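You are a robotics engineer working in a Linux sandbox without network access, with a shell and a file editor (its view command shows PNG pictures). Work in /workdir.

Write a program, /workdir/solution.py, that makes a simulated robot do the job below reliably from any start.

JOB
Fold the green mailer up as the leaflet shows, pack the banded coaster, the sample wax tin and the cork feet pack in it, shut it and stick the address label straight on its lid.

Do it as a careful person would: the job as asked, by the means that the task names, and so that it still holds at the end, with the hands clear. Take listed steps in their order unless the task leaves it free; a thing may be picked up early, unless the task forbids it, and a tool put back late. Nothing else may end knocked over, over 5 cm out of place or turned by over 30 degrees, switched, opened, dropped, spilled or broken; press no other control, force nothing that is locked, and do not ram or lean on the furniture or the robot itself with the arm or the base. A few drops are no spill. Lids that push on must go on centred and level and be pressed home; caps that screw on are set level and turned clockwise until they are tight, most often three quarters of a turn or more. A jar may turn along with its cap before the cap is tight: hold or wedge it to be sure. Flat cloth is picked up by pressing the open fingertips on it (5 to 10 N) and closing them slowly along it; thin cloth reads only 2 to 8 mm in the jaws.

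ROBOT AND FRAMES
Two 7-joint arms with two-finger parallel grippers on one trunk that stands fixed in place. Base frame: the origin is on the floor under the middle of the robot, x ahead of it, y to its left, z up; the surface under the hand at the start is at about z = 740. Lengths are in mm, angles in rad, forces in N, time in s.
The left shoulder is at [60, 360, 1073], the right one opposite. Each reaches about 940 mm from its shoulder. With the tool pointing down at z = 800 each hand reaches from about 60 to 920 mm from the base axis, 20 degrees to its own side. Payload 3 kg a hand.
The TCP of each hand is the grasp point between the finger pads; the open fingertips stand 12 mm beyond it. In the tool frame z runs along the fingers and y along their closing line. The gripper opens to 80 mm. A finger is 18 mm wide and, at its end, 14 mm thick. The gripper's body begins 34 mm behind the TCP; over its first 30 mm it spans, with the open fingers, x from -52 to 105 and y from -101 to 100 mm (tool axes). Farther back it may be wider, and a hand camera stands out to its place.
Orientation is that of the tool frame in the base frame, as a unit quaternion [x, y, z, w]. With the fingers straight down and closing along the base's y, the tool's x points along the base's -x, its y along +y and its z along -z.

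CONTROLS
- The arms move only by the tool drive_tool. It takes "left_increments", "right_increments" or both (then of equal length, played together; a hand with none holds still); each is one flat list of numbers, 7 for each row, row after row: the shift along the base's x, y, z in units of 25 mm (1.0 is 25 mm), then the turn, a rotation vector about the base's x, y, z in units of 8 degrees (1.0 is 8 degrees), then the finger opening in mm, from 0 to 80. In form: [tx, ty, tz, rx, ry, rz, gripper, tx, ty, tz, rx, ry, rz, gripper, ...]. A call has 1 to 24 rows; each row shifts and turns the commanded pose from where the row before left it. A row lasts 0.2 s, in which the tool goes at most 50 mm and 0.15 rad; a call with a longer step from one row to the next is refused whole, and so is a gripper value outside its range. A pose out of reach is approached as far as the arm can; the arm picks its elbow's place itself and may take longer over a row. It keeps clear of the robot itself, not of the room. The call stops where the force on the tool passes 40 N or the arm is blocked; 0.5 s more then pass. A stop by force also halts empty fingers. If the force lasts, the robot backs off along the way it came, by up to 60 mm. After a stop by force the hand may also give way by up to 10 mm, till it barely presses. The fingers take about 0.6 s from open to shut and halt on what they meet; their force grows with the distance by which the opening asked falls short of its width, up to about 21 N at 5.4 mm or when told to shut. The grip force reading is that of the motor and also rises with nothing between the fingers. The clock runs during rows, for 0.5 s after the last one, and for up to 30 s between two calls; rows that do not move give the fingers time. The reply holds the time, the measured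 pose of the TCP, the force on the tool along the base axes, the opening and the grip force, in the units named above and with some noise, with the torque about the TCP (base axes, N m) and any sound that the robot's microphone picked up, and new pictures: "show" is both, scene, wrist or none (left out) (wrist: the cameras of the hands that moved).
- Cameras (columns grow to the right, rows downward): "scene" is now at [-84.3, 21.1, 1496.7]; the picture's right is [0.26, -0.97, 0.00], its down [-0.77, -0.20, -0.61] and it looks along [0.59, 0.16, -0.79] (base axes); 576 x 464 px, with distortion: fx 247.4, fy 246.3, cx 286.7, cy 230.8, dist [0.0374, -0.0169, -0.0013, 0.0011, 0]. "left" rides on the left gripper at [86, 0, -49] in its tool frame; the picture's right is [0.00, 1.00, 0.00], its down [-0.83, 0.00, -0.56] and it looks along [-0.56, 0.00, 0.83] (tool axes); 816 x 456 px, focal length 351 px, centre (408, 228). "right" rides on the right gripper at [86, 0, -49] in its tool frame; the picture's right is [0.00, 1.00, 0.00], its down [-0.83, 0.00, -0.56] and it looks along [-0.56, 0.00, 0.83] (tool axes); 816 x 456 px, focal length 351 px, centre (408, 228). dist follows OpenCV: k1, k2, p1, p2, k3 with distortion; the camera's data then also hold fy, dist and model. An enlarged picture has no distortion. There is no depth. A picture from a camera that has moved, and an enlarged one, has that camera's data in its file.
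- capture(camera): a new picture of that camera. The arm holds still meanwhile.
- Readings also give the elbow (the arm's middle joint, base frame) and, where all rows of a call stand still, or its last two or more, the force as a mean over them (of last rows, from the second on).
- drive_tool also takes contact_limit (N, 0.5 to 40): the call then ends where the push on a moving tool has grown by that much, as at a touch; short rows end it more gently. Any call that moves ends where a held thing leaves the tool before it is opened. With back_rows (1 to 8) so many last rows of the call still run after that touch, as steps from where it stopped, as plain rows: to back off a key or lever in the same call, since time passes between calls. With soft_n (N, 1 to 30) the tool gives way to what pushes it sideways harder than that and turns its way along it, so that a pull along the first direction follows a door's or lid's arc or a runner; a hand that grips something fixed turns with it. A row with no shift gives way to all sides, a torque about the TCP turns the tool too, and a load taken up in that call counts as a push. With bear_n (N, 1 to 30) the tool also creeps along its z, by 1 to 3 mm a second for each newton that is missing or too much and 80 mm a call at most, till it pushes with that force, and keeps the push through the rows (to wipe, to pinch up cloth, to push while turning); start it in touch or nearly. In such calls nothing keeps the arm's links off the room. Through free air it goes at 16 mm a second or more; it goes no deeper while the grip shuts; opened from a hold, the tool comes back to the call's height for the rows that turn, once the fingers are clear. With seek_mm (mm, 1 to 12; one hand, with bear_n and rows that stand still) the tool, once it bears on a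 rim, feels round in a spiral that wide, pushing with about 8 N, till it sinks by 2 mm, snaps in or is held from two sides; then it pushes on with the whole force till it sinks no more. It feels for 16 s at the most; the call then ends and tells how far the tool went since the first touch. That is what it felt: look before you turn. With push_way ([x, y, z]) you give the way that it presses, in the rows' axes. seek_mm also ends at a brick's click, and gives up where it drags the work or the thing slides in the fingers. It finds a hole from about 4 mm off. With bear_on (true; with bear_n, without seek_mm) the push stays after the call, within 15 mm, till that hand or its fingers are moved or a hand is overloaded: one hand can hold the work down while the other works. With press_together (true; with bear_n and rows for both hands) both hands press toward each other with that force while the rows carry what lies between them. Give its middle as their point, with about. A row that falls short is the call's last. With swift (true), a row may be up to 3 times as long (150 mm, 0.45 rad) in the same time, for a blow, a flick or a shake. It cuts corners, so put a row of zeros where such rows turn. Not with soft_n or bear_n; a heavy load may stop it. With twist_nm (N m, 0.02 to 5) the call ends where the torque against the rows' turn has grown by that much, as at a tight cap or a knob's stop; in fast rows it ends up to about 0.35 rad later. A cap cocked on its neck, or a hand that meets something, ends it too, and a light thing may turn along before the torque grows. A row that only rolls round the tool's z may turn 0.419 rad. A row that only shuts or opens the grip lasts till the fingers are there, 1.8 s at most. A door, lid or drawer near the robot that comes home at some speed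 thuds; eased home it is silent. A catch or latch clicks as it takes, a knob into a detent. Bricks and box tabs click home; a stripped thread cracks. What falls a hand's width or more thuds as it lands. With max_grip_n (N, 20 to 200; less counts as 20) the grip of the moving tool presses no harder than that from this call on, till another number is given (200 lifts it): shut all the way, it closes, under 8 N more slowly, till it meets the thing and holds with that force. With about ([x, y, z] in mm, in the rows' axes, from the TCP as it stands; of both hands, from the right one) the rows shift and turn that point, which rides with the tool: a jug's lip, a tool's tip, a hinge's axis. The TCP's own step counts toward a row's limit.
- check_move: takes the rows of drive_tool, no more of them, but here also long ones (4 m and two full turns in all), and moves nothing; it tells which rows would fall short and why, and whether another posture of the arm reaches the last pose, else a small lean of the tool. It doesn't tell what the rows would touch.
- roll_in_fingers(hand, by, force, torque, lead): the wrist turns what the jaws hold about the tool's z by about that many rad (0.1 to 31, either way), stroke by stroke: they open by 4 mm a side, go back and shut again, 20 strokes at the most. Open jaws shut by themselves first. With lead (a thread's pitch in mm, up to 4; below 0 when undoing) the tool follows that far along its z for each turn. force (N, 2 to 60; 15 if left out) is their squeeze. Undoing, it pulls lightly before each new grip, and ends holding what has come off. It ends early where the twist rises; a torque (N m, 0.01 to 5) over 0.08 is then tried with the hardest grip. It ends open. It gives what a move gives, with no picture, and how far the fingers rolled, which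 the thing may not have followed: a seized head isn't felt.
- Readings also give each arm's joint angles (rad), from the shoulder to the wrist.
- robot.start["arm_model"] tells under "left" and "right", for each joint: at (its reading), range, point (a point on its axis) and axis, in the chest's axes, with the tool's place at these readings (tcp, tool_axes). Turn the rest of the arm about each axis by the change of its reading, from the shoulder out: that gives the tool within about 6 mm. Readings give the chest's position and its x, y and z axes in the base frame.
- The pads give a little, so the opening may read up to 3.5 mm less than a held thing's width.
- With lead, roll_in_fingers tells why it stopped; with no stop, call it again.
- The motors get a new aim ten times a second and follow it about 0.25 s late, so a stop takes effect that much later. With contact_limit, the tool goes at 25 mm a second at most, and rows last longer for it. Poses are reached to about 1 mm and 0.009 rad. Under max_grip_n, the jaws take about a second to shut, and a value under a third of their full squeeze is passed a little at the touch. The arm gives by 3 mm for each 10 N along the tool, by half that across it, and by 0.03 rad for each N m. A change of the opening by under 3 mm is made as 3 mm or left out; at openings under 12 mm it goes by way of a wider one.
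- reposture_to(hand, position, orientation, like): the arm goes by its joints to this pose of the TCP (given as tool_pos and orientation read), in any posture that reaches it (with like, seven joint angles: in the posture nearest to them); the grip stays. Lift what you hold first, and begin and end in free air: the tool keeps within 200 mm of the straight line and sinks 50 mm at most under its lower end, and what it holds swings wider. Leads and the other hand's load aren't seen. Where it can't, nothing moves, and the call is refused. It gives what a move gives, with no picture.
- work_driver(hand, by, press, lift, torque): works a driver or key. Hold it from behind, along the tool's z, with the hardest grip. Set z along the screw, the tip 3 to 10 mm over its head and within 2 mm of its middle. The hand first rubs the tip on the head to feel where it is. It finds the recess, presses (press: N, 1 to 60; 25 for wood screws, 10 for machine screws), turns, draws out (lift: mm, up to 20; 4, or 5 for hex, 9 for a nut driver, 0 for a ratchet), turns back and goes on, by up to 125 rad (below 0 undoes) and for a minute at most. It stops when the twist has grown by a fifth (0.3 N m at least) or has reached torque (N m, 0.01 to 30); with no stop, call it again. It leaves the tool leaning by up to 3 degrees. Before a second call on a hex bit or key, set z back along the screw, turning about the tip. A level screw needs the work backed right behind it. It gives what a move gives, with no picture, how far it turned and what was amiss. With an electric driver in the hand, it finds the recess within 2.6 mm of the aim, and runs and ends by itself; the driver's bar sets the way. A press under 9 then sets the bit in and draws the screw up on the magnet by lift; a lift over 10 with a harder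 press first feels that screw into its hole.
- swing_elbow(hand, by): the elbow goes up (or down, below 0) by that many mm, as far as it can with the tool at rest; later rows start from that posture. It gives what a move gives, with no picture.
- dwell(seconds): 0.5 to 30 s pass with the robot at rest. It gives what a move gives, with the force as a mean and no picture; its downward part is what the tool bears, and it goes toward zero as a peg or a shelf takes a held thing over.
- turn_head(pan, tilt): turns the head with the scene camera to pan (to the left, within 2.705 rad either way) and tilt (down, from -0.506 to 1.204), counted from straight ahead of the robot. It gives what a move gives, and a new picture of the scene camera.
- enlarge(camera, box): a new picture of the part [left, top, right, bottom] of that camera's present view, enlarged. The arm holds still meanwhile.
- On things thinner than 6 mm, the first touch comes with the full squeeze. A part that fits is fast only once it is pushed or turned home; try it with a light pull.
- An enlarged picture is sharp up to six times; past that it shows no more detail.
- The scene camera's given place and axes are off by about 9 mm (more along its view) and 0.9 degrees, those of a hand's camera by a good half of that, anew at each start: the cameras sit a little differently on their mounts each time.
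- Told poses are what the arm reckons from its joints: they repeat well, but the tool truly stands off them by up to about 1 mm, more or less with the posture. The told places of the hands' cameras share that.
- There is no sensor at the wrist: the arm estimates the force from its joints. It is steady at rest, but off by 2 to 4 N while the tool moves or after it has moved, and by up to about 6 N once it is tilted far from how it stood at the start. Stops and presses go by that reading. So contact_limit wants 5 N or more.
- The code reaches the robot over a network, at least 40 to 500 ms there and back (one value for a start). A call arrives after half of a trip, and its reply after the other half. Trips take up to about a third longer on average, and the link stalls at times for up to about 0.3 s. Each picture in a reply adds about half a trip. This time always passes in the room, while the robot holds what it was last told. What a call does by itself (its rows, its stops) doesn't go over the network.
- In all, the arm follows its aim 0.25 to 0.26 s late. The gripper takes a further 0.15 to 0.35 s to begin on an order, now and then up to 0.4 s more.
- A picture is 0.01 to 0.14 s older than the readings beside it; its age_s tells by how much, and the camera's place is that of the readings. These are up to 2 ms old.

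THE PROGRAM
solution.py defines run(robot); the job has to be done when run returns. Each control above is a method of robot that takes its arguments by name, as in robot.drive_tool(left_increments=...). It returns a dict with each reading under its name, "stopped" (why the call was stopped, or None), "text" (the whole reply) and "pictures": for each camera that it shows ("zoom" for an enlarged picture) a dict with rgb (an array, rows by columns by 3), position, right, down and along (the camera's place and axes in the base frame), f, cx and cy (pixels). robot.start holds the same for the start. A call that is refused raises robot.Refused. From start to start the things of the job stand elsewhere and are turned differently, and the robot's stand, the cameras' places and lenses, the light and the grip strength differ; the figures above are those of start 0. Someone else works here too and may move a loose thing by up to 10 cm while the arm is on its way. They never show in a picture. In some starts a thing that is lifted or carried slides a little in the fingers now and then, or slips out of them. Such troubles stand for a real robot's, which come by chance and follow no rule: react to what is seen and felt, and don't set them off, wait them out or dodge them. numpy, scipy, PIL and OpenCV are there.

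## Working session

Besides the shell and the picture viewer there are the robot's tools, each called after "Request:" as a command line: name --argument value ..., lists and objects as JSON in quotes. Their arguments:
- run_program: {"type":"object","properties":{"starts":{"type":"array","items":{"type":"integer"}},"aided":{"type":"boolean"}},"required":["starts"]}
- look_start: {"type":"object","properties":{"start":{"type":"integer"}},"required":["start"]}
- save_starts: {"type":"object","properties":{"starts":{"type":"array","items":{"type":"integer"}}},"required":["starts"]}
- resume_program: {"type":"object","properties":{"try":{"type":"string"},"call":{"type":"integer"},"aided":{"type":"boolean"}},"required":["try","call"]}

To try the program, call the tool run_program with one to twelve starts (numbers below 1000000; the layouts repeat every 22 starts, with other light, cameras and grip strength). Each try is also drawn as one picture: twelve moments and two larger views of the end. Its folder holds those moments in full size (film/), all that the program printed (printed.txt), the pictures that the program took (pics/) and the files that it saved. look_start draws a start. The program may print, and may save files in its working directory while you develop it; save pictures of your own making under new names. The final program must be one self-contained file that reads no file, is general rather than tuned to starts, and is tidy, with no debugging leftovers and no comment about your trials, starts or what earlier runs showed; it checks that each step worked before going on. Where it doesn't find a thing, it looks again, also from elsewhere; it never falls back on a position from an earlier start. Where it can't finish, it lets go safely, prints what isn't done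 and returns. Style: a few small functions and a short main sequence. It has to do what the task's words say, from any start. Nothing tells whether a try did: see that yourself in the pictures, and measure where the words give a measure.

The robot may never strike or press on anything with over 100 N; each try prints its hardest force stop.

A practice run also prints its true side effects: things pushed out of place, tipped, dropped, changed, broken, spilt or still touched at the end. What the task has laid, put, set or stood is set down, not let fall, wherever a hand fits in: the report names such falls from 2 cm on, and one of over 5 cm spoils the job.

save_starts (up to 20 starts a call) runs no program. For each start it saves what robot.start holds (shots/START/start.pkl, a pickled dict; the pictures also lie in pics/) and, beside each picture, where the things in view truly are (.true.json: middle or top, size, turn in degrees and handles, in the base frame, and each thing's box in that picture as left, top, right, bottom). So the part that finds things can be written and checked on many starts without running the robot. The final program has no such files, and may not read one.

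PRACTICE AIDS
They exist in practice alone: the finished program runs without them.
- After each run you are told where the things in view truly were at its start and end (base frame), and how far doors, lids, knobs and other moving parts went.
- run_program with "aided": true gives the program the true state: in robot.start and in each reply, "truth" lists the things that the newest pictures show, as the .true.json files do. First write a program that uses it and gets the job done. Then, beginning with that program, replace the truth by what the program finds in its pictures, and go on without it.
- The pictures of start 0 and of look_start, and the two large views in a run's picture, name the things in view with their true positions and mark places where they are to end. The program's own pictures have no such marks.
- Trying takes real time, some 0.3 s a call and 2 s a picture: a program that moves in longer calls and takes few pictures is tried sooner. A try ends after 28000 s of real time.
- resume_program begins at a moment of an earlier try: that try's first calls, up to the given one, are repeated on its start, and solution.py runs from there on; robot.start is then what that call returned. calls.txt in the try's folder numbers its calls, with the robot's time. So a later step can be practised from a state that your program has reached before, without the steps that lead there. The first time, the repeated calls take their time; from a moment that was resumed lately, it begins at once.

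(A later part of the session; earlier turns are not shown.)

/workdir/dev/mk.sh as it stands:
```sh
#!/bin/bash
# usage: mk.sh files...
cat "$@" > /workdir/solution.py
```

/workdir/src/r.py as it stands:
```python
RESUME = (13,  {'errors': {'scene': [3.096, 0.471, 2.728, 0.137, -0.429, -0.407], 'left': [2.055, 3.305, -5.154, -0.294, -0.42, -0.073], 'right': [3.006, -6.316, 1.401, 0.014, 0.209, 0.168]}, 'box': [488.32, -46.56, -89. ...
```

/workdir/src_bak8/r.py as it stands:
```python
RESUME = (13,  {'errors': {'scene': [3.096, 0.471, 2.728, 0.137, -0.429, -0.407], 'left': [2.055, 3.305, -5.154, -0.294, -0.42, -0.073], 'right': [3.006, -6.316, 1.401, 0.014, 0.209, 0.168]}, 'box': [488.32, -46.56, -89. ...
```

Request:
run_program --starts '[267,271,276,277,278,279,280,281,283,284,285,272]'

```text
start 267: the program ran to its end; ended at 1081 s after 478 calls; force stops 1, the hardest at 40 N; side effects: none; picture: runs/154_start267/film.png
truly, at the start (base frame, mm): green mailer middle [497.0, -46.0, 741.0], turned -65.0 degrees; banded coaster middle [435.0, 243.0, 791.0], turned -90.0 degrees; green mailer inside top [500.0, -44.0, 743.0], turned -65.0 degrees; sample wax tin middle [462.0, 342.0, 748.0], turned -66.0 degrees; cork feet pack middle [631.0, 312.0, 748.0], turned -113.0 degrees; address label middle [555.0, -417.0, 815.0], turned -112.0 degrees; coaster stand middle [435.0, 243.0, 748.0], turned -110.0 degrees; green mailer left back ear middle [529.0, 111.0, 741.0], turned to 0.0 degrees (shut 90.0, open 0.0); green mailer left lid wing middle [622.0, 143.0, 741.0], turned to 0.0 degrees (shut 90.0, open 0.0); green mailer left inner wall middle [407.0, 144.0, 741.0], turned to 0.0 degrees (shut 90.0, open 0.0); green mailer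 left wall top middle [422.0, 111.0, 741.0], turned to 0.0 degrees (shut 90.0, open 0.0); green mailer right outer wall middle [555.0, -170.0, 741.0], turned to 0.0 degrees (shut 90.0, open 0.0); green mailer right wall top middle [571.0, -203.0, 741.0], turned to 0.0 degrees (shut 90.0, open 0.0); green mailer right inner wall middle [587.0, -236.0, 741.0], turned to 0.0 degrees (shut 90.0, open 0.0); green mailer right front ear middle [465.0, -204.0, 741.0], turned to -0.0 degrees (shut 90.0, open 0.0); green mailer left outer wall middle [438.0, 78.0, 741.0], turned to 0.0 degrees (shut 90.0, open 0.0)
truly, at the end (base frame, mm): green mailer middle [510.0, -65.0, 741.0], turned -90.0 degrees; address label middle [508.0, -64.0, 808.0], turned -90.0 degrees; rod pad middle [397.0, 650.0, 759.0], turned -90.0 degrees; small gauge middle [557.0, 648.0, 768.0], turned -90.0 degrees; nut board middle [487.0, 708.0, 750.0], turned -90.0 degrees; label feeder middle [580.0, -427.0, 777.0], turned -112.0 degrees
truly, parts that move: green mailer left back ear turns from 90 (shut) to 0 (open) degrees: 0 at the start, 0 to 154.8 on the way, 89.6 at the end; green mailer left lid wing turns from 90 (shut) to 0 (open) degrees: 0 at the start, -1.3 to 151.4 on the way, 89.1 at the end; green mailer left inner wall turns from 90 (shut) to 0 (open) degrees: 0 at the start, 0 to 108.9 on the way, 90.5 at the end; green mailer left wall top turns from 90 (shut) to 0 (open) degrees: 0 at the start, 0 to 98.4 on the way, 88.9 at the end; green mailer right outer wall turns from 90 (shut) to 0 (open) degrees: 0 at the start, -2.4 to 90.4 on the way, 89.6 at the end; green mailer right wall top turns from 90 (shut) to 0 (open) degrees: 0 at the start, 0 to 94.9 on the way, 91.1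 at the end; green mailer right inner wall turns from 90 (shut) to 0 (open) degrees: 0 at the start, 0 to 121.6 on the way, 88.3 at the end; green mailer right front ear turns from 90 (shut) to 0 (open) degrees: -0 at the start, -0.1 to 146.4 on the way, 89.6 at the end

start 271: the program ran to its end; ended at 862 s after 480 calls; force stops 0; side effects: none; picture: runs/154_start271/film.png
truly, at the start (base frame, mm): green mailer middle [489.0, 59.0, 741.0], turned -64.0 degrees; banded coaster middle [512.0, 380.0, 791.0], turned -90.0 degrees; green mailer inside top [492.0, 61.0, 743.0], turned -64.0 degrees; sample wax tin middle [748.0, 360.0, 748.0], turned -171.0 degrees; cork feet pack middle [472.0, 540.0, 748.0], turned 27.0 degrees; address label middle [499.0, -302.0, 815.0], turned -59.0 degrees; coaster stand middle [512.0, 380.0, 748.0], turned -91.0 degrees; green mailer left inner wall middle [395.0, 247.0, 741.0], turned to 0.0 degrees (shut 90.0, open 0.0); green mailer left wall top middle [411.0, 214.0, 741.0], turned to 0.0 degrees (shut 90.0, open 0.0); green mailer front wall middle [401.0, 15.0, 741.0], turned to 0.0 degrees (shut 90.0, open 0.0); green mailer right front ear middle [460.0, -99.0, 741.0], turned to -0.0 degrees (shut 90.0, open 0.0); green mailer left back ear middle [517.0, 217.0, 741.0], turned to 0.0 degrees (shut 90.0, open 0.0); green mailer left outer wall middle [428.0, 181.0, 741.0], turned to 0.0 degrees (shut 90.0, open 0.0); green mailer right outer wall middle [550.0, -64.0, 741.0], turned to 0.0 degrees (shut 90.0, open 0.0); green mailer left lid wing middle [611.0, 250.0, 741.0], turned to 0.0 degrees (shut 90.0, open 0.0); green mailer right wall top middle [566.0, -97.0, 741.0], turned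 to 0.0 degrees (shut 90.0, open 0.0)
truly, at the end (base frame, mm): green mailer middle [525.0, 57.0, 741.0], turned -90.0 degrees; address label middle [525.0, 57.0, 808.0], turned -89.0 degrees; rod pad middle [397.0, 800.0, 759.0], turned -90.0 degrees
truly, parts that move: green mailer left inner wall turns from 90 (shut) to 0 (open) degrees: 0 at the start, 0 to 106.9 on the way, 89.7 at the end; green mailer left wall top turns from 90 (shut) to 0 (open) degrees: 0 at the start, 0 to 98.4 on the way, 89.7 at the end; green mailer front wall turns from 90 (shut) to 0 (open) degrees: 0 at the start, -26.4 to 120.9 on the way, 89.4 at the end; green mailer right front ear turns from 90 (shut) to 0 (open) degrees: -0 at the start, -0 to 148.3 on the way, 89.6 at the end; green mailer left back ear turns from 90 (shut) to 0 (open) degrees: 0 at the start, 0 to 154.4 on the way, 89.6 at the end; green mailer left outer wall turns from 90 (shut) to 0 (open) degrees: 0 at the start, 0 to 90.4 on the way, 89.6 at the end; green mailer right outer wall turns from 90 (shut) to 0 (open) degrees: 0 at the start, -2.2 to 90.4 on the way, 89.6 at the end; green mailer left lid wing turns from 90 (shut) to 0 (open) degrees: 0 at the start, -1.2 to 154.6 on the way, 90.9 at the end

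start 276: the program ran to its end; ended at 889 s after 474 calls; force stops 0; side effects: none; picture: runs/154_start276/film.png
truly, at the start (base frame, mm): green mailer middle [497.0, 104.0, 741.0], turned -111.0 degrees; banded coaster middle [551.0, 389.0, 791.0], turned -90.0 degrees; green mailer inside top [500.0, 103.0, 743.0], turned -111.0 degrees; sample wax tin middle [764.0, 218.0, 748.0], turned -81.0 degrees; cork feet pack middle [711.0, 391.0, 748.0], turned -120.0 degrees; address label middle [546.0, -353.0, 815.0], turned -61.0 degrees; coaster stand middle [551.0, 389.0, 748.0], turned -77.0 degrees; green mailer left inner wall middle [573.0, 300.0, 741.0], turned to 0.0 degrees (shut 90.0, open 0.0); green mailer right wall top middle [433.0, -58.0, 741.0], turned to 0.0 degrees (shut 90.0, open 0.0); green mailer right inner wall middle [420.0, -91.0, 741.0], turned to 0.0 degrees (shut 90.0, open 0.0); green mailer right outer wall middle [447.0, -23.0, 741.0], turned to 0.0 degrees (shut 90.0, open 0.0); green mailer right back ear middle [539.0, -51.0, 741.0], turned to 0.0 degrees (shut 90.0, open 0.0); green mailer left wall top middle [560.0, 266.0, 741.0], turned to 0.0 degrees (shut 90.0, open 0.0); green mailer left front ear middle [454.0, 259.0, 741.0], turned to -0.0 degrees (shut 90.0, open 0.0); green mailer left outer wall middle [547.0, 232.0, 741.0], turned to 0.0 degrees (shut 90.0, open 0.0); green mailer right front ear middle [360.0, 19.0, 741.0], turned to -0.0 degrees (shut 90.0, open 0.0)
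truly, at the end (base frame, mm): green mailer middle [517.0, 34.0, 741.0], turned -90.0 degrees; address label middle [518.0, 34.0, 808.0], turned -89.0 degrees; rod pad middle [397.0, 750.0, 759.0], turned -90.0 degrees
truly, parts that move: green mailer left inner wall turns from 90 (shut) to 0 (open) degrees: 0 at the start, 0 to 101.6 on the way, 88.9 at the end; green mailer right wall top turns from 90 (shut) to 0 (open) degrees: 0 at the start, 0 to 95 on the way, 91.5 at the end; green mailer right inner wall turns from 90 (shut) to 0 (open) degrees: 0 at the start, 0 to 131 on the way, 87.9 at the end; green mailer right outer wall turns from 90 (shut) to 0 (open) degrees: 0 at the start, -1.3 to 90.4 on the way, 89.6 at the end; green mailer right back ear turns from 90 (shut) to 0 (open) degrees: 0 at the start, 0 to 153.2 on the way, 89.6 at the end; green mailer left wall top turns from 90 (shut) to 0 (open) degrees: 0 at the start, 0 to 98.8 on the way, 90.5 at the end; green mailer left front ear turns from 90 (shut) to 0 (open) degrees: -0 at the start, -0.1 to 147.4 on the way, 89.6 at the end; green mailer left outer wall turns from 90 (shut) to 0 (open) degrees: 0 at the start, 0 to 90.4 on the way, 89.6 at the end

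start 277: the program ran to its end; ended at 1044 s after 490 calls; force stops 0; side effects: none; picture: runs/154_start277/film.png
truly, at the start (base frame, mm): green mailer middle [472.0, 161.0, 741.0], turned -78.0 degrees; banded coaster middle [383.0, 439.0, 791.0], turned -90.0 degrees; green mailer inside top [476.0, 162.0, 743.0], turned -78.0 degrees; sample wax tin middle [758.0, 398.0, 748.0], turned 2.0 degrees; cork feet pack middle [570.0, 418.0, 748.0], turned -51.0 degrees; address label middle [464.0, -275.0, 815.0], turned -66.0 degrees; coaster stand middle [383.0, 439.0, 748.0], turned -75.0 degrees; green mailer left inner wall middle [429.0, 367.0, 741.0], turned to 0.0 degrees (shut 90.0, open 0.0); green mailer left wall top middle [437.0, 331.0, 741.0], turned to 0.0 degrees (shut 90.0, open 0.0); green mailer left outer wall middle [444.0, 295.0, 741.0], turned to 0.0 degrees (shut 90.0, open 0.0); green mailer left back ear middle [540.0, 306.0, 741.0], turned to 0.0 degrees (shut 90.0, open 0.0); mailer leaflet middle [732.0, -248.0, 873.0], turned -90.0 degrees; green mailer right lid wing middle [686.0, 86.0, 741.0], turned to 0.0 degrees (shut 90.0, open 0.0); green mailer right back ear middle [592.0, 54.0, 741.0], turned to 0.0 degrees (shut 90.0, open 0.0); green mailer left lid wing middle [639.0, 315.0, 741.0], turned to 0.0 degrees (shut 90.0, open 0.0); green mailer right inner wall middle [514.0, -45.0, 741.0], turned to 0.0 degrees (shut 90.0, open 0.0)
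truly, at the end (base frame, mm): green mailer middle [466.0, -12.0, 741.0], turned -90.0 degrees; address label middle [465.0, -12.0, 808.0], turned -89.0 degrees; coaster stand middle [383.0, 439.0, 748.0], turned -75.0 degrees
truly, parts that move: green mailer left inner wall turns from 90 (shut) to 0 (open) degrees: 0 at the start, 0 to 106.4 on the way, 89.7 at the end; green mailer left wall top turns from 90 (shut) to 0 (open) degrees: 0 at the start, 0 to 98.4 on the way, 89.7 at the end; green mailer left outer wall turns from 90 (shut) to 0 (open) degrees: 0 at the start, 0 to 90.4 on the way, 89.6 at the end; green mailer left back ear turns from 90 (shut) to 0 (open) degrees: 0 at the start, 0 to 154.6 on the way, 89.6 at the end; green mailer right lid wing turns from 90 (shut) to 0 (open) degrees: 0 at the start, -1.4 to 150.5 on the way, 89.1 at the end; green mailer right back ear turns from 90 (shut) to 0 (open) degrees: 0 at the start, 0 to 155.8 on the way, 89.6 at the end; green mailer left lid wing turns from 90 (shut) to 0 (open) degrees: 0 at the start, -1 to 151.2 on the way, 89.1 at the end; green mailer right inner wall turns from 90 (shut) to 0 (open) degrees: 0 at the start, 0 to 130.3 on the way, 94.4 at the end

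start 278: the program ran to its end; ended at 916 s after 477 calls; force stops 0; side effects: none; picture: runs/154_start278/film.png
truly, at the start (base frame, mm): green mailer middle [518.0, -19.0, 741.0], turned -67.0 degrees; banded coaster middle [526.0, 302.0, 791.0], turned -90.0 degrees; green mailer inside top [522.0, -17.0, 743.0], turned -67.0 degrees; sample wax tin middle [790.0, 237.0, 748.0], turned 50.0 degrees; cork feet pack middle [654.0, 314.0, 748.0], turned -114.0 degrees; address label middle [608.0, -381.0, 815.0], turned -75.0 degrees; coaster stand middle [526.0, 302.0, 748.0], turned -109.0 degrees; green mailer right outer wall middle [571.0, -145.0, 741.0], turned to 0.0 degrees (shut 90.0, open 0.0); green mailer right wall top middle [585.0, -179.0, 741.0], turned to 0.0 degrees (shut 90.0, open 0.0); green mailer right front ear middle [479.0, -175.0, 741.0], turned to -0.0 degrees (shut 90.0, open 0.0); green mailer left lid wing middle [653.0, 164.0, 741.0], turned to 0.0 degrees (shut 90.0, open 0.0); green mailer right inner wall middle [599.0, -213.0, 741.0], turned to 0.0 degrees (shut 90.0, open 0.0); green mailer left back ear middle [558.0, 137.0, 741.0], turned to 0.0 degrees (shut 90.0, open 0.0); green mailer right back ear middle [656.0, -101.0, 741.0], turned to 0.0 degrees (shut 90.0, open 0.0); green mailer front wall middle [428.0, -56.0, 741.0], turned to 0.0 degrees (shut 90.0, open 0.0); label feeder middle [633.0, -374.0, 777.0], turned -75.0 degrees
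truly, at the end (base frame, mm): green mailer middle [504.0, -13.0, 741.0], turned -90.0 degrees; address label middle [502.0, -15.0, 808.0], turned -89.0 degrees; rod pad middle [447.0, 700.0, 759.0], turned -90.0 degrees
truly, parts that move: green mailer right outer wall turns from 90 (shut) to 0 (open) degrees: 0 at the start, -1.6 to 90.4 on the way, 89.6 at the end; green mailer right wall top turns from 90 (shut) to 0 (open) degrees: 0 at the start, 0 to 94.2 on the way, 88.8 at the end; green mailer right front ear turns from 90 (shut) to 0 (open) degrees: -0 at the start, -0 to 149.4 on the way, 89.6 at the end; green mailer left lid wing turns from 90 (shut) to 0 (open) degrees: 0 at the start, -0.9 to 157.6 on the way, 93.2 at the end; green mailer right inner wall turns from 90 (shut) to 0 (open) degrees: 0 at the start, 0 to 110.5 on the way, 90.6 at the end; green mailer left back ear turns from 90 (shut) to 0 (open) degrees: 0 at the start, 0 to 154.6 on the way, 89.6 at the end; green mailer right back ear turns from 90 (shut) to 0 (open) degrees: 0 at the start, 0 to 154.9 on the way, 89.6 at the end; green mailer front wall turns from 90 (shut) to 0 (open) degrees: 0 at the start, -24.8 to 121 on the way, 89.4 at the end

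start 279: the program ran to its end; ended at 1043 s after 477 calls; force stops 1, the hardest at 40 N; side effects: none; picture: runs/154_start279/film.png
truly, at the start (base frame, mm): green mailer middle [453.0, 106.0, 741.0], turned -80.0 degrees; banded coaster middle [520.0, 409.0, 791.0], turned -90.0 degrees; green mailer inside top [457.0, 107.0, 743.0], turned -80.0 degrees; sample wax tin middle [432.0, 490.0, 748.0], turned 0.0 degrees; cork feet pack middle [615.0, 517.0, 748.0], turned -43.0 degrees; address label middle [544.0, -291.0, 815.0], turned -96.0 degrees; coaster stand middle [520.0, 409.0, 748.0], turned -120.0 degrees; green mailer left inner wall middle [417.0, 313.0, 741.0], turned to 0.0 degrees (shut 90.0, open 0.0); green mailer right outer wall middle [477.0, -29.0, 741.0], turned to 0.0 degrees (shut 90.0, open 0.0); green mailer left wall top middle [423.0, 277.0, 741.0], turned to 0.0 degrees (shut 90.0, open 0.0); green mailer right wall top middle [483.0, -65.0, 741.0], turned to 0.0 degrees (shut 90.0, open 0.0); green mailer right back ear middle [570.0, -4.0, 741.0], turned to 0.0 degrees (shut 90.0, open 0.0); green mailer right front ear middle [381.0, -37.0, 741.0], turned to -0.0 degrees (shut 90.0, open 0.0); green mailer right inner wall middle [490.0, -101.0, 741.0], turned to 0.0 degrees (shut 90.0, open 0.0); green mailer back wall middle [549.0, 123.0, 741.0], turned to -0.0 degrees (shut 90.0, open 0.0); green mailer left outer wall middle [430.0, 241.0, 741.0], turned to 0.0 degrees (shut 90.0, open 0.0)
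truly, at the end (base frame, mm): green mailer middle [520.0, 48.0, 741.0], turned -90.0 degrees; address label middle [522.0, 47.0, 808.0], turned -90.0 degrees; rod pad middle [397.0, 800.0, 759.0], turned -90.0 degrees; coaster stand middle [520.0, 409.0, 748.0], turned -120.0 degrees
truly, parts that move: green mailer left inner wall turns from 90 (shut) to 0 (open) degrees: 0 at the start, 0 to 106 on the way, 90.4 at the end; green mailer right outer wall turns from 90 (shut) to 0 (open) degrees: 0 at the start, -1.7 to 90.4 on the way, 89.6 at the end; green mailer left wall top turns from 90 (shut) to 0 (open) degrees: 0 at the start, 0 to 98.5 on the way, 89 at the end; green mailer right wall top turns from 90 (shut) to 0 (open) degrees: 0 at the start, 0 to 88.5 on the way, 85.1 at the end; green mailer right back ear turns from 90 (shut) to 0 (open) degrees: 0 at the start, 0 to 155 on the way, 89.6 at the end; green mailer right front ear turns from 90 (shut) to 0 (open) degrees: -0 at the start, -0 to 148.3 on the way, 89.6 at the end; green mailer right inner wall turns from 90 (shut) to 0 (open) degrees: 0 at the start, 0 to 130.4 on the way, 94.2 at the end; green mailer back wall turns from 90 (shut) to 0 (open) degrees: -0 at the start, -0 to 136.4 on the way, 90.6 at the end

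start 280: the program ran to its end; ended at 669 s after 322 calls; force stops 0; side effects: none; picture: runs/154_start280/film.png
truly, at the start (base frame, mm): green mailer middle [417.0, -18.0, 741.0], turned -68.0 degrees; banded coaster middle [380.0, 313.0, 791.0], turned 0.0 degrees; green mailer inside top [420.0, -16.0, 743.0], turned -68.0 degrees; sample wax tin middle [555.0, 348.0, 748.0], turned 22.0 degrees; cork feet pack middle [561.0, 254.0, 748.0], turned -22.0 degrees; address label middle [425.0, -403.0, 815.0], turned -76.0 degrees; green mailer right back ear middle [554.0, -101.0, 741.0], turned to 0.0 degrees (shut 90.0, open 0.0); green mailer right outer wall middle [468.0, -145.0, 741.0], turned to 0.0 degrees (shut 90.0, open 0.0); green mailer right wall top middle [482.0, -179.0, 741.0], turned to 0.0 degrees (shut 90.0, open 0.0); green mailer right inner wall middle [496.0, -212.0, 741.0], turned to 0.0 degrees (shut 90.0, open 0.0); green mailer back wall middle [507.0, 19.0, 741.0], turned to -0.0 degrees (shut 90.0, open 0.0); green mailer right lid wing middle [641.0, -53.0, 741.0], turned to 0.0 degrees (shut 90.0, open 0.0); green mailer right front ear middle [376.0, -173.0, 741.0], turned to -0.0 degrees (shut 90.0, open 0.0); green mailer lid middle [596.0, 55.0, 741.0], turned to -0.0 degrees (shut 90.0, open 0.0); green mailer front wall middle [327.0, -54.0, 741.0], turned to 0.0 degrees (shut 90.0, open 0.0); coaster stand middle [380.0, 313.0, 748.0], turned -115.0 degrees
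truly, at the end (base frame, mm): green mailer middle [452.0, -11.0, 741.0], turned -90.0 degrees; banded coaster middle [380.0, 313.0, 791.0], turned 0.0 degrees; green mailer inside top [456.0, -11.0, 743.0], turned -90.0 degrees; sample wax tin middle [555.0, 348.0, 748.0], turned 22.0 degrees; cork feet pack middle [594.0, 257.0, 748.0], turned -19.0 degrees; address label middle [425.0, -403.0, 815.0], turned -76.0 degrees; rod pad middle [347.0, 700.0, 759.0], turned -90.0 degrees; label feeder middle [451.0, -396.0, 777.0], turned -76.0 degrees; small gauge middle [507.0, 698.0, 768.0], turned -90.0 degrees; nut board middle [437.0, 758.0, 750.0], turned -90.0 degrees
truly, parts that move: green mailer right back ear turns from 90 (shut) to 0 (open) degrees: 0 at the start, 0 to 154.8 on the way, 89.8 at the end; green mailer right outer wall turns from 90 (shut) to 0 (open) degrees: 0 at the start, -0.5 to 90.4 on the way, 89.6 at the end; green mailer right wall top turns from 90 (shut) to 0 (open) degrees: 0 at the start, 0 to 92.1 on the way, 90.2 at the end; green mailer right inner wall turns from 90 (shut) to 0 (open) degrees: 0 at the start, 0 to 131.6 on the way, 89.2 at the end; green mailer back wall turns from 90 (shut) to 0 (open) degrees: -0 at the start, -0 to 135.5 on the way, 89.3 at the end; green mailer right lid wing turns from 90 (shut) to 0 (open) degrees: 0 at the start, -1.4 to 0.2 on the way, -1.3 at the end; green mailer right front ear turns from 90 (shut) to 0 (open) degrees: -0 at the start, -0 to 147.4 on the way, 89.6 at the end; green mailer lid turns from 90 (shut) to 0 (open) degrees: -0 at the start, -9.3 to 12 on the way, -0.6 at the end

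start 281: the program ran to its end; ended at 357 s after 118 calls; force stops 0; side effects: none; picture: runs/154_start281/film.png
truly, at the start (base frame, mm): green mailer middle [462.0, 85.0, 741.0], turned -79.0 degrees; banded coaster middle [580.0, 380.0, 791.0], turned -90.0 degrees; green mailer inside top [466.0, 86.0, 743.0], turned -79.0 degrees; sample wax tin middle [648.0, 497.0, 748.0], turned -39.0 degrees; cork feet pack middle [694.0, 353.0, 748.0], turned 112.0 degrees; address label middle [489.0, -304.0, 815.0], turned -71.0 degrees; green mailer right back ear middle [581.0, -23.0, 741.0], turned to 0.0 degrees (shut 90.0, open 0.0); green mailer right inner wall middle [502.0, -121.0, 741.0], turned to 0.0 degrees (shut 90.0, open 0.0); mailer leaflet middle [758.0, -301.0, 873.0], turned -91.0 degrees; green mailer right wall top middle [495.0, -86.0, 741.0], turned to 0.0 degrees (shut 90.0, open 0.0); green mailer right lid wing middle [675.0, 7.0, 741.0], turned to 0.0 degrees (shut 90.0, open 0.0); green mailer right outer wall middle [488.0, -49.0, 741.0], turned to 0.0 degrees (shut 90.0, open 0.0); coaster stand middle [580.0, 380.0, 748.0], turned -128.0 degrees; label feeder middle [514.0, -295.0, 777.0], turned -71.0 degrees; green mailer left inner wall middle [421.0, 291.0, 741.0], turned to 0.0 degrees (shut 90.0, open 0.0); green mailer back wall middle [558.0, 104.0, 741.0], turned to -0.0 degrees (shut 90.0, open 0.0)
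truly, at the end (base frame, mm): green mailer middle [397.0, 64.0, 798.0], turned -92.0 degrees; banded coaster middle [580.0, 380.0, 791.0], turned -90.0 degrees; green mailer inside top [400.0, 64.0, 795.0], turned -92.0 degrees; sample wax tin middle [648.0, 497.0, 748.0], turned -39.0 degrees; cork feet pack middle [694.0, 353.0, 748.0], turned 112.0 degrees; address label middle [489.0, -304.0, 815.0], turned -71.0 degrees; rod pad middle [397.0, 800.0, 759.0], turned -90.0 degrees; green mailer left inner wall middle [404.0, 274.0, 798.0], turned to -0.0 degrees (shut 90.0, open 0.0); green mailer left front ear middle [386.0, 193.0, 881.0], turned to -0.0 degrees (shut 90.0, open 0.0)
truly, parts that move: green mailer right back ear turns from 90 (shut) to 0 (open) degrees: 0 at the start, 0 to 0.1 on the way, 0.1 at the end; green mailer right inner wall turns from 90 (shut) to 0 (open) degrees: 0 at the start, 0 to 0 on the way, -0 at the end; green mailer right wall top turns from 90 (shut) to 0 (open) degrees: 0 at the start, 0 to 0 on the way, -0 at the end; green mailer right lid wing turns from 90 (shut) to 0 (open) degrees: 0 at the start, 0 to 0.2 on the way, 0.2 at the end; green mailer right outer wall turns from 90 (shut) to 0 (open) degrees: 0 at the start, -0.8 to 1.4 on the way, 0.5 at the end; green mailer left inner wall turns from 90 (shut) to 0 (open) degrees: 0 at the start, 0 to 0 on the way, -0 at the end; green mailer back wall turns from 90 (shut) to 0 (open) degrees: -0 at the start, -0 to 135.5 on the way, 60.7 at the end; green mailer right front ear turns from 90 (shut) to 0 (open) degrees: -0 at the start, -0 to -0 on the way, -0 at the end

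start 283: the program ran to its end; ended at 903 s after 487 calls; force stops 0; side effects: none; picture: runs/154_start283/film.png
truly, at the start (base frame, mm): green mailer middle [448.0, -34.0, 741.0], turned -96.0 degrees; banded coaster middle [451.0, 292.0, 791.0], turned 0.0 degrees; green mailer inside top [452.0, -34.0, 743.0], turned -96.0 degrees; sample wax tin middle [772.0, 320.0, 748.0], turned -174.0 degrees; cork feet pack middle [693.0, 400.0, 748.0], turned 179.0 degrees; address label middle [542.0, -414.0, 815.0], turned -73.0 degrees; green mailer right lid wing middle [629.0, -171.0, 741.0], turned to 0.0 degrees (shut 90.0, open 0.0); green mailer right back ear middle [530.0, -172.0, 741.0], turned to 0.0 degrees (shut 90.0, open 0.0); green mailer lid middle [640.0, -54.0, 741.0], turned to -0.0 degrees (shut 90.0, open 0.0); green mailer back wall middle [545.0, -44.0, 741.0], turned to -0.0 degrees (shut 90.0, open 0.0); green mailer right outer wall middle [433.0, -170.0, 741.0], turned to 0.0 degrees (shut 90.0, open 0.0); green mailer right wall top middle [430.0, -207.0, 741.0], turned to 0.0 degrees (shut 90.0, open 0.0); green mailer right inner wall middle [426.0, -243.0, 741.0], turned to 0.0 degrees (shut 90.0, open 0.0); green mailer tuck flap middle [732.0, -64.0, 741.0], turned to -0.0 degrees (shut 90.0, open 0.0); label feeder middle [567.0, -406.0, 777.0], turned -73.0 degrees; coaster stand middle [451.0, 292.0, 748.0], turned -89.0 degrees
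truly, at the end (base frame, mm): green mailer middle [484.0, -15.0, 741.0], turned -90.0 degrees; banded coaster middle [490.0, -46.0, 749.0], turned -89.0 degrees; sample wax tin middle [496.0, -43.0, 763.0], turned -112.0 degrees; address label middle [483.0, -12.0, 808.0], turned -89.0 degrees; rod pad middle [397.0, 700.0, 759.0], turned -90.0 degrees; small gauge middle [557.0, 698.0, 768.0], turned -90.0 degrees; label feeder middle [568.0, -406.0, 777.0], turned -73.0 degrees
truly, parts that move: green mailer right lid wing turns from 90 (shut) to 0 (open) degrees: 0 at the start, -1.4 to 151.2 on the way, 89.1 at the end; green mailer right back ear turns from 90 (shut) to 0 (open) degrees: 0 at the start, 0 to 154.1 on the way, 89.5 at the end; green mailer lid turns from 90 (shut) to 0 (open) degrees: -0 at the start, -9.6 to 91.5 on the way, 91.5 at the end; green mailer back wall turns from 90 (shut) to 0 (open) degrees: -0 at the start, -0 to 136.4 on the way, 90.6 at the end; green mailer right outer wall turns from 90 (shut) to 0 (open) degrees: 0 at the start, -1.3 to 90.5 on the way, 89.6 at the end; green mailer right wall top turns from 90 (shut) to 0 (open) degrees: 0 at the start, 0 to 92.1 on the way, 88.4 at the end; green mailer right inner wall turns from 90 (shut) to 0 (open) degrees: 0 at the start, 0 to 131 on the way, 90.9 at the end; green mailer tuck flap turns from 90 (shut) to 0 (open) degrees: -0 at the start, -0 to 118.6 on the way, 88.1 at the end

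start 284: the program ran to its end; ended at 864 s after 469 calls; force stops 0; side effects: none; picture: runs/154_start284/film.png
truly, at the start (base frame, mm): green mailer middle [538.0, 107.0, 741.0], turned -89.0 degrees; banded coaster middle [514.0, 466.0, 791.0], turned -90.0 degrees; green mailer inside top [542.0, 107.0, 743.0], turned -89.0 degrees; sample wax tin middle [715.0, 392.0, 748.0], turned -175.0 degrees; cork feet pack middle [634.0, 436.0, 748.0], turned -119.0 degrees; address label middle [542.0, -256.0, 815.0], turned -79.0 degrees; mailer leaflet middle [782.0, -298.0, 873.0], turned -90.0 degrees; green mailer right back ear middle [636.0, -21.0, 741.0], turned to 0.0 degrees (shut 90.0, open 0.0); label feeder middle [567.0, -251.0, 777.0], turned -79.0 degrees; green mailer right lid wing middle [734.0, -7.0, 741.0], turned to 0.0 degrees (shut 90.0, open 0.0); green mailer right inner wall middle [541.0, -104.0, 741.0], turned to 0.0 degrees (shut 90.0, open 0.0); green mailer right wall top middle [540.0, -67.0, 741.0], turned to 0.0 degrees (shut 90.0, open 0.0); coaster stand middle [514.0, 466.0, 748.0], turned -74.0 degrees; green mailer right outer wall middle [540.0, -30.0, 741.0], turned to 0.0 degrees (shut 90.0, open 0.0); green mailer left inner wall middle [534.0, 317.0, 741.0], turned to 0.0 degrees (shut 90.0, open 0.0); green mailer back wall middle [635.0, 108.0, 741.0], turned to -0.0 degrees (shut 90.0, open 0.0)
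truly, at the end (base frame, mm): green mailer middle [503.0, 110.0, 741.0], turned -90.0 degrees; banded coaster middle [509.0, 80.0, 749.0], turned -90.0 degrees; green mailer inside top [507.0, 110.0, 743.0], turned -90.0 degrees; sample wax tin middle [515.0, 82.0, 763.0], turned -119.0 degrees; cork feet pack middle [502.0, 167.0, 751.0], turned 179.0 degrees; address label middle [542.0, -256.0, 815.0], turned -79.0 degrees; coaster stand middle [514.0, 466.0, 748.0], turned -75.0 degrees; rod pad middle [397.0, 800.0, 759.0], turned -90.0 degrees
truly, parts that move: green mailer right back ear turns from 90 (shut) to 0 (open) degrees: 0 at the start, 0 to 154.8 on the way, 89.5 at the end; green mailer right lid wing turns from 90 (shut) to 0 (open) degrees: 0 at the start, -1.6 to 153.9 on the way, 90.1 at the end; green mailer right inner wall turns from 90 (shut) to 0 (open) degrees: 0 at the start, 0 to 125.3 on the way, 87.5 at the end; green mailer right wall top turns from 90 (shut) to 0 (open) degrees: 0 at the start, 0 to 95 on the way, 91.9 at the end; green mailer right outer wall turns from 90 (shut) to 0 (open) degrees: 0 at the start, -0.9 to 90.4 on the way, 89.6 at the end; green mailer left inner wall turns from 90 (shut) to 0 (open) degrees: 0 at the start, 0 to 108.2 on the way, 88.8 at the end; green mailer back wall turns from 90 (shut) to 0 (open) degrees: -0 at the start, -0 to 135.7 on the way, 89.8 at the end; green mailer lid turns from 90 (shut) to 0 (open) degrees: -0 at the start, -7.9 to 7.5 on the way, -0.6 at the end

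start 285: the program ran to its end; ended at 952 s after 488 calls; force stops 0; side effects: none; picture: runs/154_start285/film.png
truly, at the start (base frame, mm): green mailer middle [444.0, -21.0, 741.0], turned -79.0 degrees; banded coaster middle [414.0, 353.0, 791.0], turned -90.0 degrees; green mailer inside top [448.0, -20.0, 743.0], turned -79.0 degrees; sample wax tin middle [574.0, 345.0, 748.0], turned 170.0 degrees; cork feet pack middle [681.0, 352.0, 748.0], turned -23.0 degrees; address label middle [484.0, -379.0, 815.0], turned -106.0 degrees; coaster stand middle [414.0, 353.0, 748.0], turned -104.0 degrees; green mailer right lid wing middle [657.0, -100.0, 741.0], turned to 0.0 degrees (shut 90.0, open 0.0); green mailer right back ear middle [562.0, -129.0, 741.0], turned to 0.0 degrees (shut 90.0, open 0.0); green mailer left inner wall middle [405.0, 186.0, 741.0], turned to 0.0 degrees (shut 90.0, open 0.0); green mailer left wall top middle [411.0, 150.0, 741.0], turned to 0.0 degrees (shut 90.0, open 0.0); mailer leaflet middle [717.0, -397.0, 873.0], turned -92.0 degrees; green mailer left back ear middle [514.0, 123.0, 741.0], turned to 0.0 degrees (shut 90.0, open 0.0); green mailer left outer wall middle [418.0, 114.0, 741.0], turned to 0.0 degrees (shut 90.0, open 0.0); green mailer right wall top middle [476.0, -192.0, 741.0], turned to 0.0 degrees (shut 90.0, open 0.0); green mailer right inner wall middle [483.0, -227.0, 741.0], turned to 0.0 degrees (shut 90.0, open 0.0)
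truly, at the end (base frame, mm): green mailer middle [486.0, -4.0, 741.0], turned -89.0 degrees; address label middle [483.0, -4.0, 808.0], turned -89.0 degrees; rod pad middle [347.0, 700.0, 759.0], turned -90.0 degrees; small gauge middle [507.0, 698.0, 768.0], turned -90.0 degrees; label feeder middle [509.0, -386.0, 777.0], turned -106.0 degrees; coaster stand middle [414.0, 353.0, 748.0], turned -104.0 degrees; nut board middle [437.0, 758.0, 750.0], turned -90.0 degrees
truly, parts that move: green mailer right lid wing turns from 90 (shut) to 0 (open) degrees: 0 at the start, -1.9 to 150.1 on the way, 89.1 at the end; green mailer right back ear turns from 90 (shut) to 0 (open) degrees: 0 at the start, 0 to 155.7 on the way, 89.6 at the end; green mailer left inner wall turns from 90 (shut) to 0 (open) degrees: 0 at the start, 0 to 102.6 on the way, 89.3 at the end; green mailer left wall top turns from 90 (shut) to 0 (open) degrees: 0 at the start, 0 to 98.5 on the way, 90.1 at the end; green mailer left back ear turns from 90 (shut) to 0 (open) degrees: 0 at the start, 0 to 152.4 on the way, 89.6 at the end; green mailer left outer wall turns from 90 (shut) to 0 (open) degrees: 0 at the start, 0 to 90.4 on the way, 89.6 at the end; green mailer right wall top turns from 90 (shut) to 0 (open) degrees: 0 at the start, 0 to 90.1 on the way, 86.1 at the end; green mailer right inner wall turns from 90 (shut) to 0 (open) degrees: 0 at the start, 0 to 132.9 on the way, 93.2 at the end

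start 272: the program ran to its end; ended at 968 s after 473 calls; force stops 0; side effects: none; picture: runs/154_start272/film.png
truly, at the start (base frame, mm): green mailer middle [521.0, -11.0, 741.0], turned -75.0 degrees; banded coaster middle [477.0, 285.0, 791.0], turned 0.0 degrees; green mailer inside top [524.0, -10.0, 743.0], turned -75.0 degrees; sample wax tin middle [613.0, 237.0, 748.0], turned -112.0 degrees; cork feet pack middle [812.0, 240.0, 748.0], turned 109.0 degrees; address label middle [443.0, -394.0, 815.0], turned -124.0 degrees; coaster stand middle [477.0, 285.0, 748.0], turned -102.0 degrees; green mailer right inner wall middle [577.0, -214.0, 741.0], turned to 0.0 degrees (shut 90.0, open 0.0); green mailer right wall top middle [567.0, -179.0, 741.0], turned to 0.0 degrees (shut 90.0, open 0.0); green mailer right outer wall middle [557.0, -143.0, 741.0], turned to 0.0 degrees (shut 90.0, open 0.0); green mailer right front ear middle [462.0, -161.0, 741.0], turned to -0.0 degrees (shut 90.0, open 0.0); green mailer right back ear middle [648.0, -110.0, 741.0], turned to 0.0 degrees (shut 90.0, open 0.0); mailer leaflet middle [757.0, -406.0, 873.0], turned -93.0 degrees; green mailer left inner wall middle [464.0, 191.0, 741.0], turned to 0.0 degrees (shut 90.0, open 0.0); label feeder middle [464.0, -408.0, 777.0], turned -124.0 degrees; green mailer left back ear middle [579.0, 138.0, 741.0], turned to 0.0 degrees (shut 90.0, open 0.0)
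truly, at the end (base frame, mm): green mailer middle [498.0, -28.0, 741.0], turned -89.0 degrees; address label middle [496.0, -29.0, 808.0], turned -89.0 degrees; rod pad middle [397.0, 700.0, 759.0], turned -90.0 degrees; label feeder middle [464.0, -409.0, 777.0], turned -124.0 degrees; small gauge middle [557.0, 698.0, 768.0], turned -90.0 degrees
truly, parts that move: green mailer right inner wall turns from 90 (shut) to 0 (open) degrees: 0 at the start, 0 to 126.1 on the way, 94.2 at the end; green mailer right wall top turns from 90 (shut) to 0 (open) degrees: 0 at the start, 0 to 89.1 on the way, 85.1 at the end; green mailer right outer wall turns from 90 (shut) to 0 (open) degrees: 0 at the start, -2.5 to 90.4 on the way, 89.6 at the end; green mailer right front ear turns from 90 (shut) to 0 (open) degrees: -0 at the start, -0 to 149.6 on the way, 89.6 at the end; green mailer right back ear turns from 90 (shut) to 0 (open) degrees: 0 at the start, 0 to 155.6 on the way, 89.6 at the end; green mailer left inner wall turns from 90 (shut) to 0 (open) degrees: 0 at the start, 0 to 106.1 on the way, 89.9 at the end; green mailer left back ear turns from 90 (shut) to 0 (open) degrees: 0 at the start, 0 to 155 on the way, 89.6 at the end; green mailer right lid wing turns from 90 (shut) to 0 (open) degrees: 0 at the start, -1.4 to 147 on the way, 89.1 at the end
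```

```bash
cd /workdir; ls; wc -l src/*.py; cat mk.sh f.sh res.sh; ls -d runs/* 2>/dev/null | tail -15
```

```text
__pycache__
dev
f.sh
log.sh
mk.sh
mock.sh
pics
res.sh
runs
shots
solution.py
src
src_bak1
src_bak2
src_bak3
src_bak4
src_bak5
src_bak6
src_bak7
src_bak8
start0
  347 src/a_base.py
  200 src/b_eyes.py
  316 src/b_model.py
  819 src/c_steps.py
   15 src/full.py
  144 src/hook.py
   62 src/mock_eyes.py
    1 src/r.py
   24 src/t.py
   15 src/truth_eyes.py
    2 src/w.py
 1945 total
#!/bin/bash
# usage: mk.sh [extra files]  (dev build);  mk.sh final
cd /workdir/src
if [ "$1" = final ]; then cat a_base.py b_model.py b_eyes.py c_steps.py > /workdir/solution.py; else cat a_base.py b_model.py b_eyes.py c_steps.py hook.py "$@" > /workdir/solution.py; fi
python3 -m py_compile /workdir/solution.py
#!/bin/bash
# f.sh RUN_start pattern from to
grep -E "$2" /workdir/runs/$1/log.txt | cut -f1 | sed -E 's/close_side/cs/; s/ \| +\| \[\] None None\?//; s/\(the readings are from after the stop\); the commanded pose is now the measured one//; s/; the commanded pose is now the measured one//; s/the force on the tool passed its limit/FORCE/; s/a move was stopped: stopped//' | awk -v a=${3:-0} -v b=${4:-9999} '{n=$1; gsub(/[^0-9]/,"",n); if ($1=="SNAG") n=$2; if ($1=="STEP") n=$4; if (n=="") n=m; m=n; if (n+0>=a && n+0<=b) print}' | cut -c1-${5:-160}
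#!/bin/bash
# res.sh RUNDIR-prefix STEP [extra]: dev build that resumes at that step; prints the call
d=$(ls -d /workdir/runs/$1* | head -1); l=$(grep "^STEP $2 " $d/log.txt | tail -1)
echo "RESUME = ($2, $(echo "$l" | cut -f2))" > /workdir/src/r.py; shift; shift; /workdir/mk.sh w.py r.py "$@"
n=$(grep '^END' $d/log.txt | sed -E 's/.*calls=//'); c=$(echo "$l" | cut -d' ' -f4); t=$(tail -1 $d/calls.txt | cut -d' ' -f1)
echo $(basename $d) call $((c + t - n))
runs/153_start252
runs/153_start253
runs/153_start260
runs/154_start267
runs/154_start271
runs/154_start272
runs/154_start276
runs/154_start277
runs/154_start278
runs/154_start279
runs/154_start280
runs/154_start281
runs/154_start283
runs/154_start284
runs/154_start285
```

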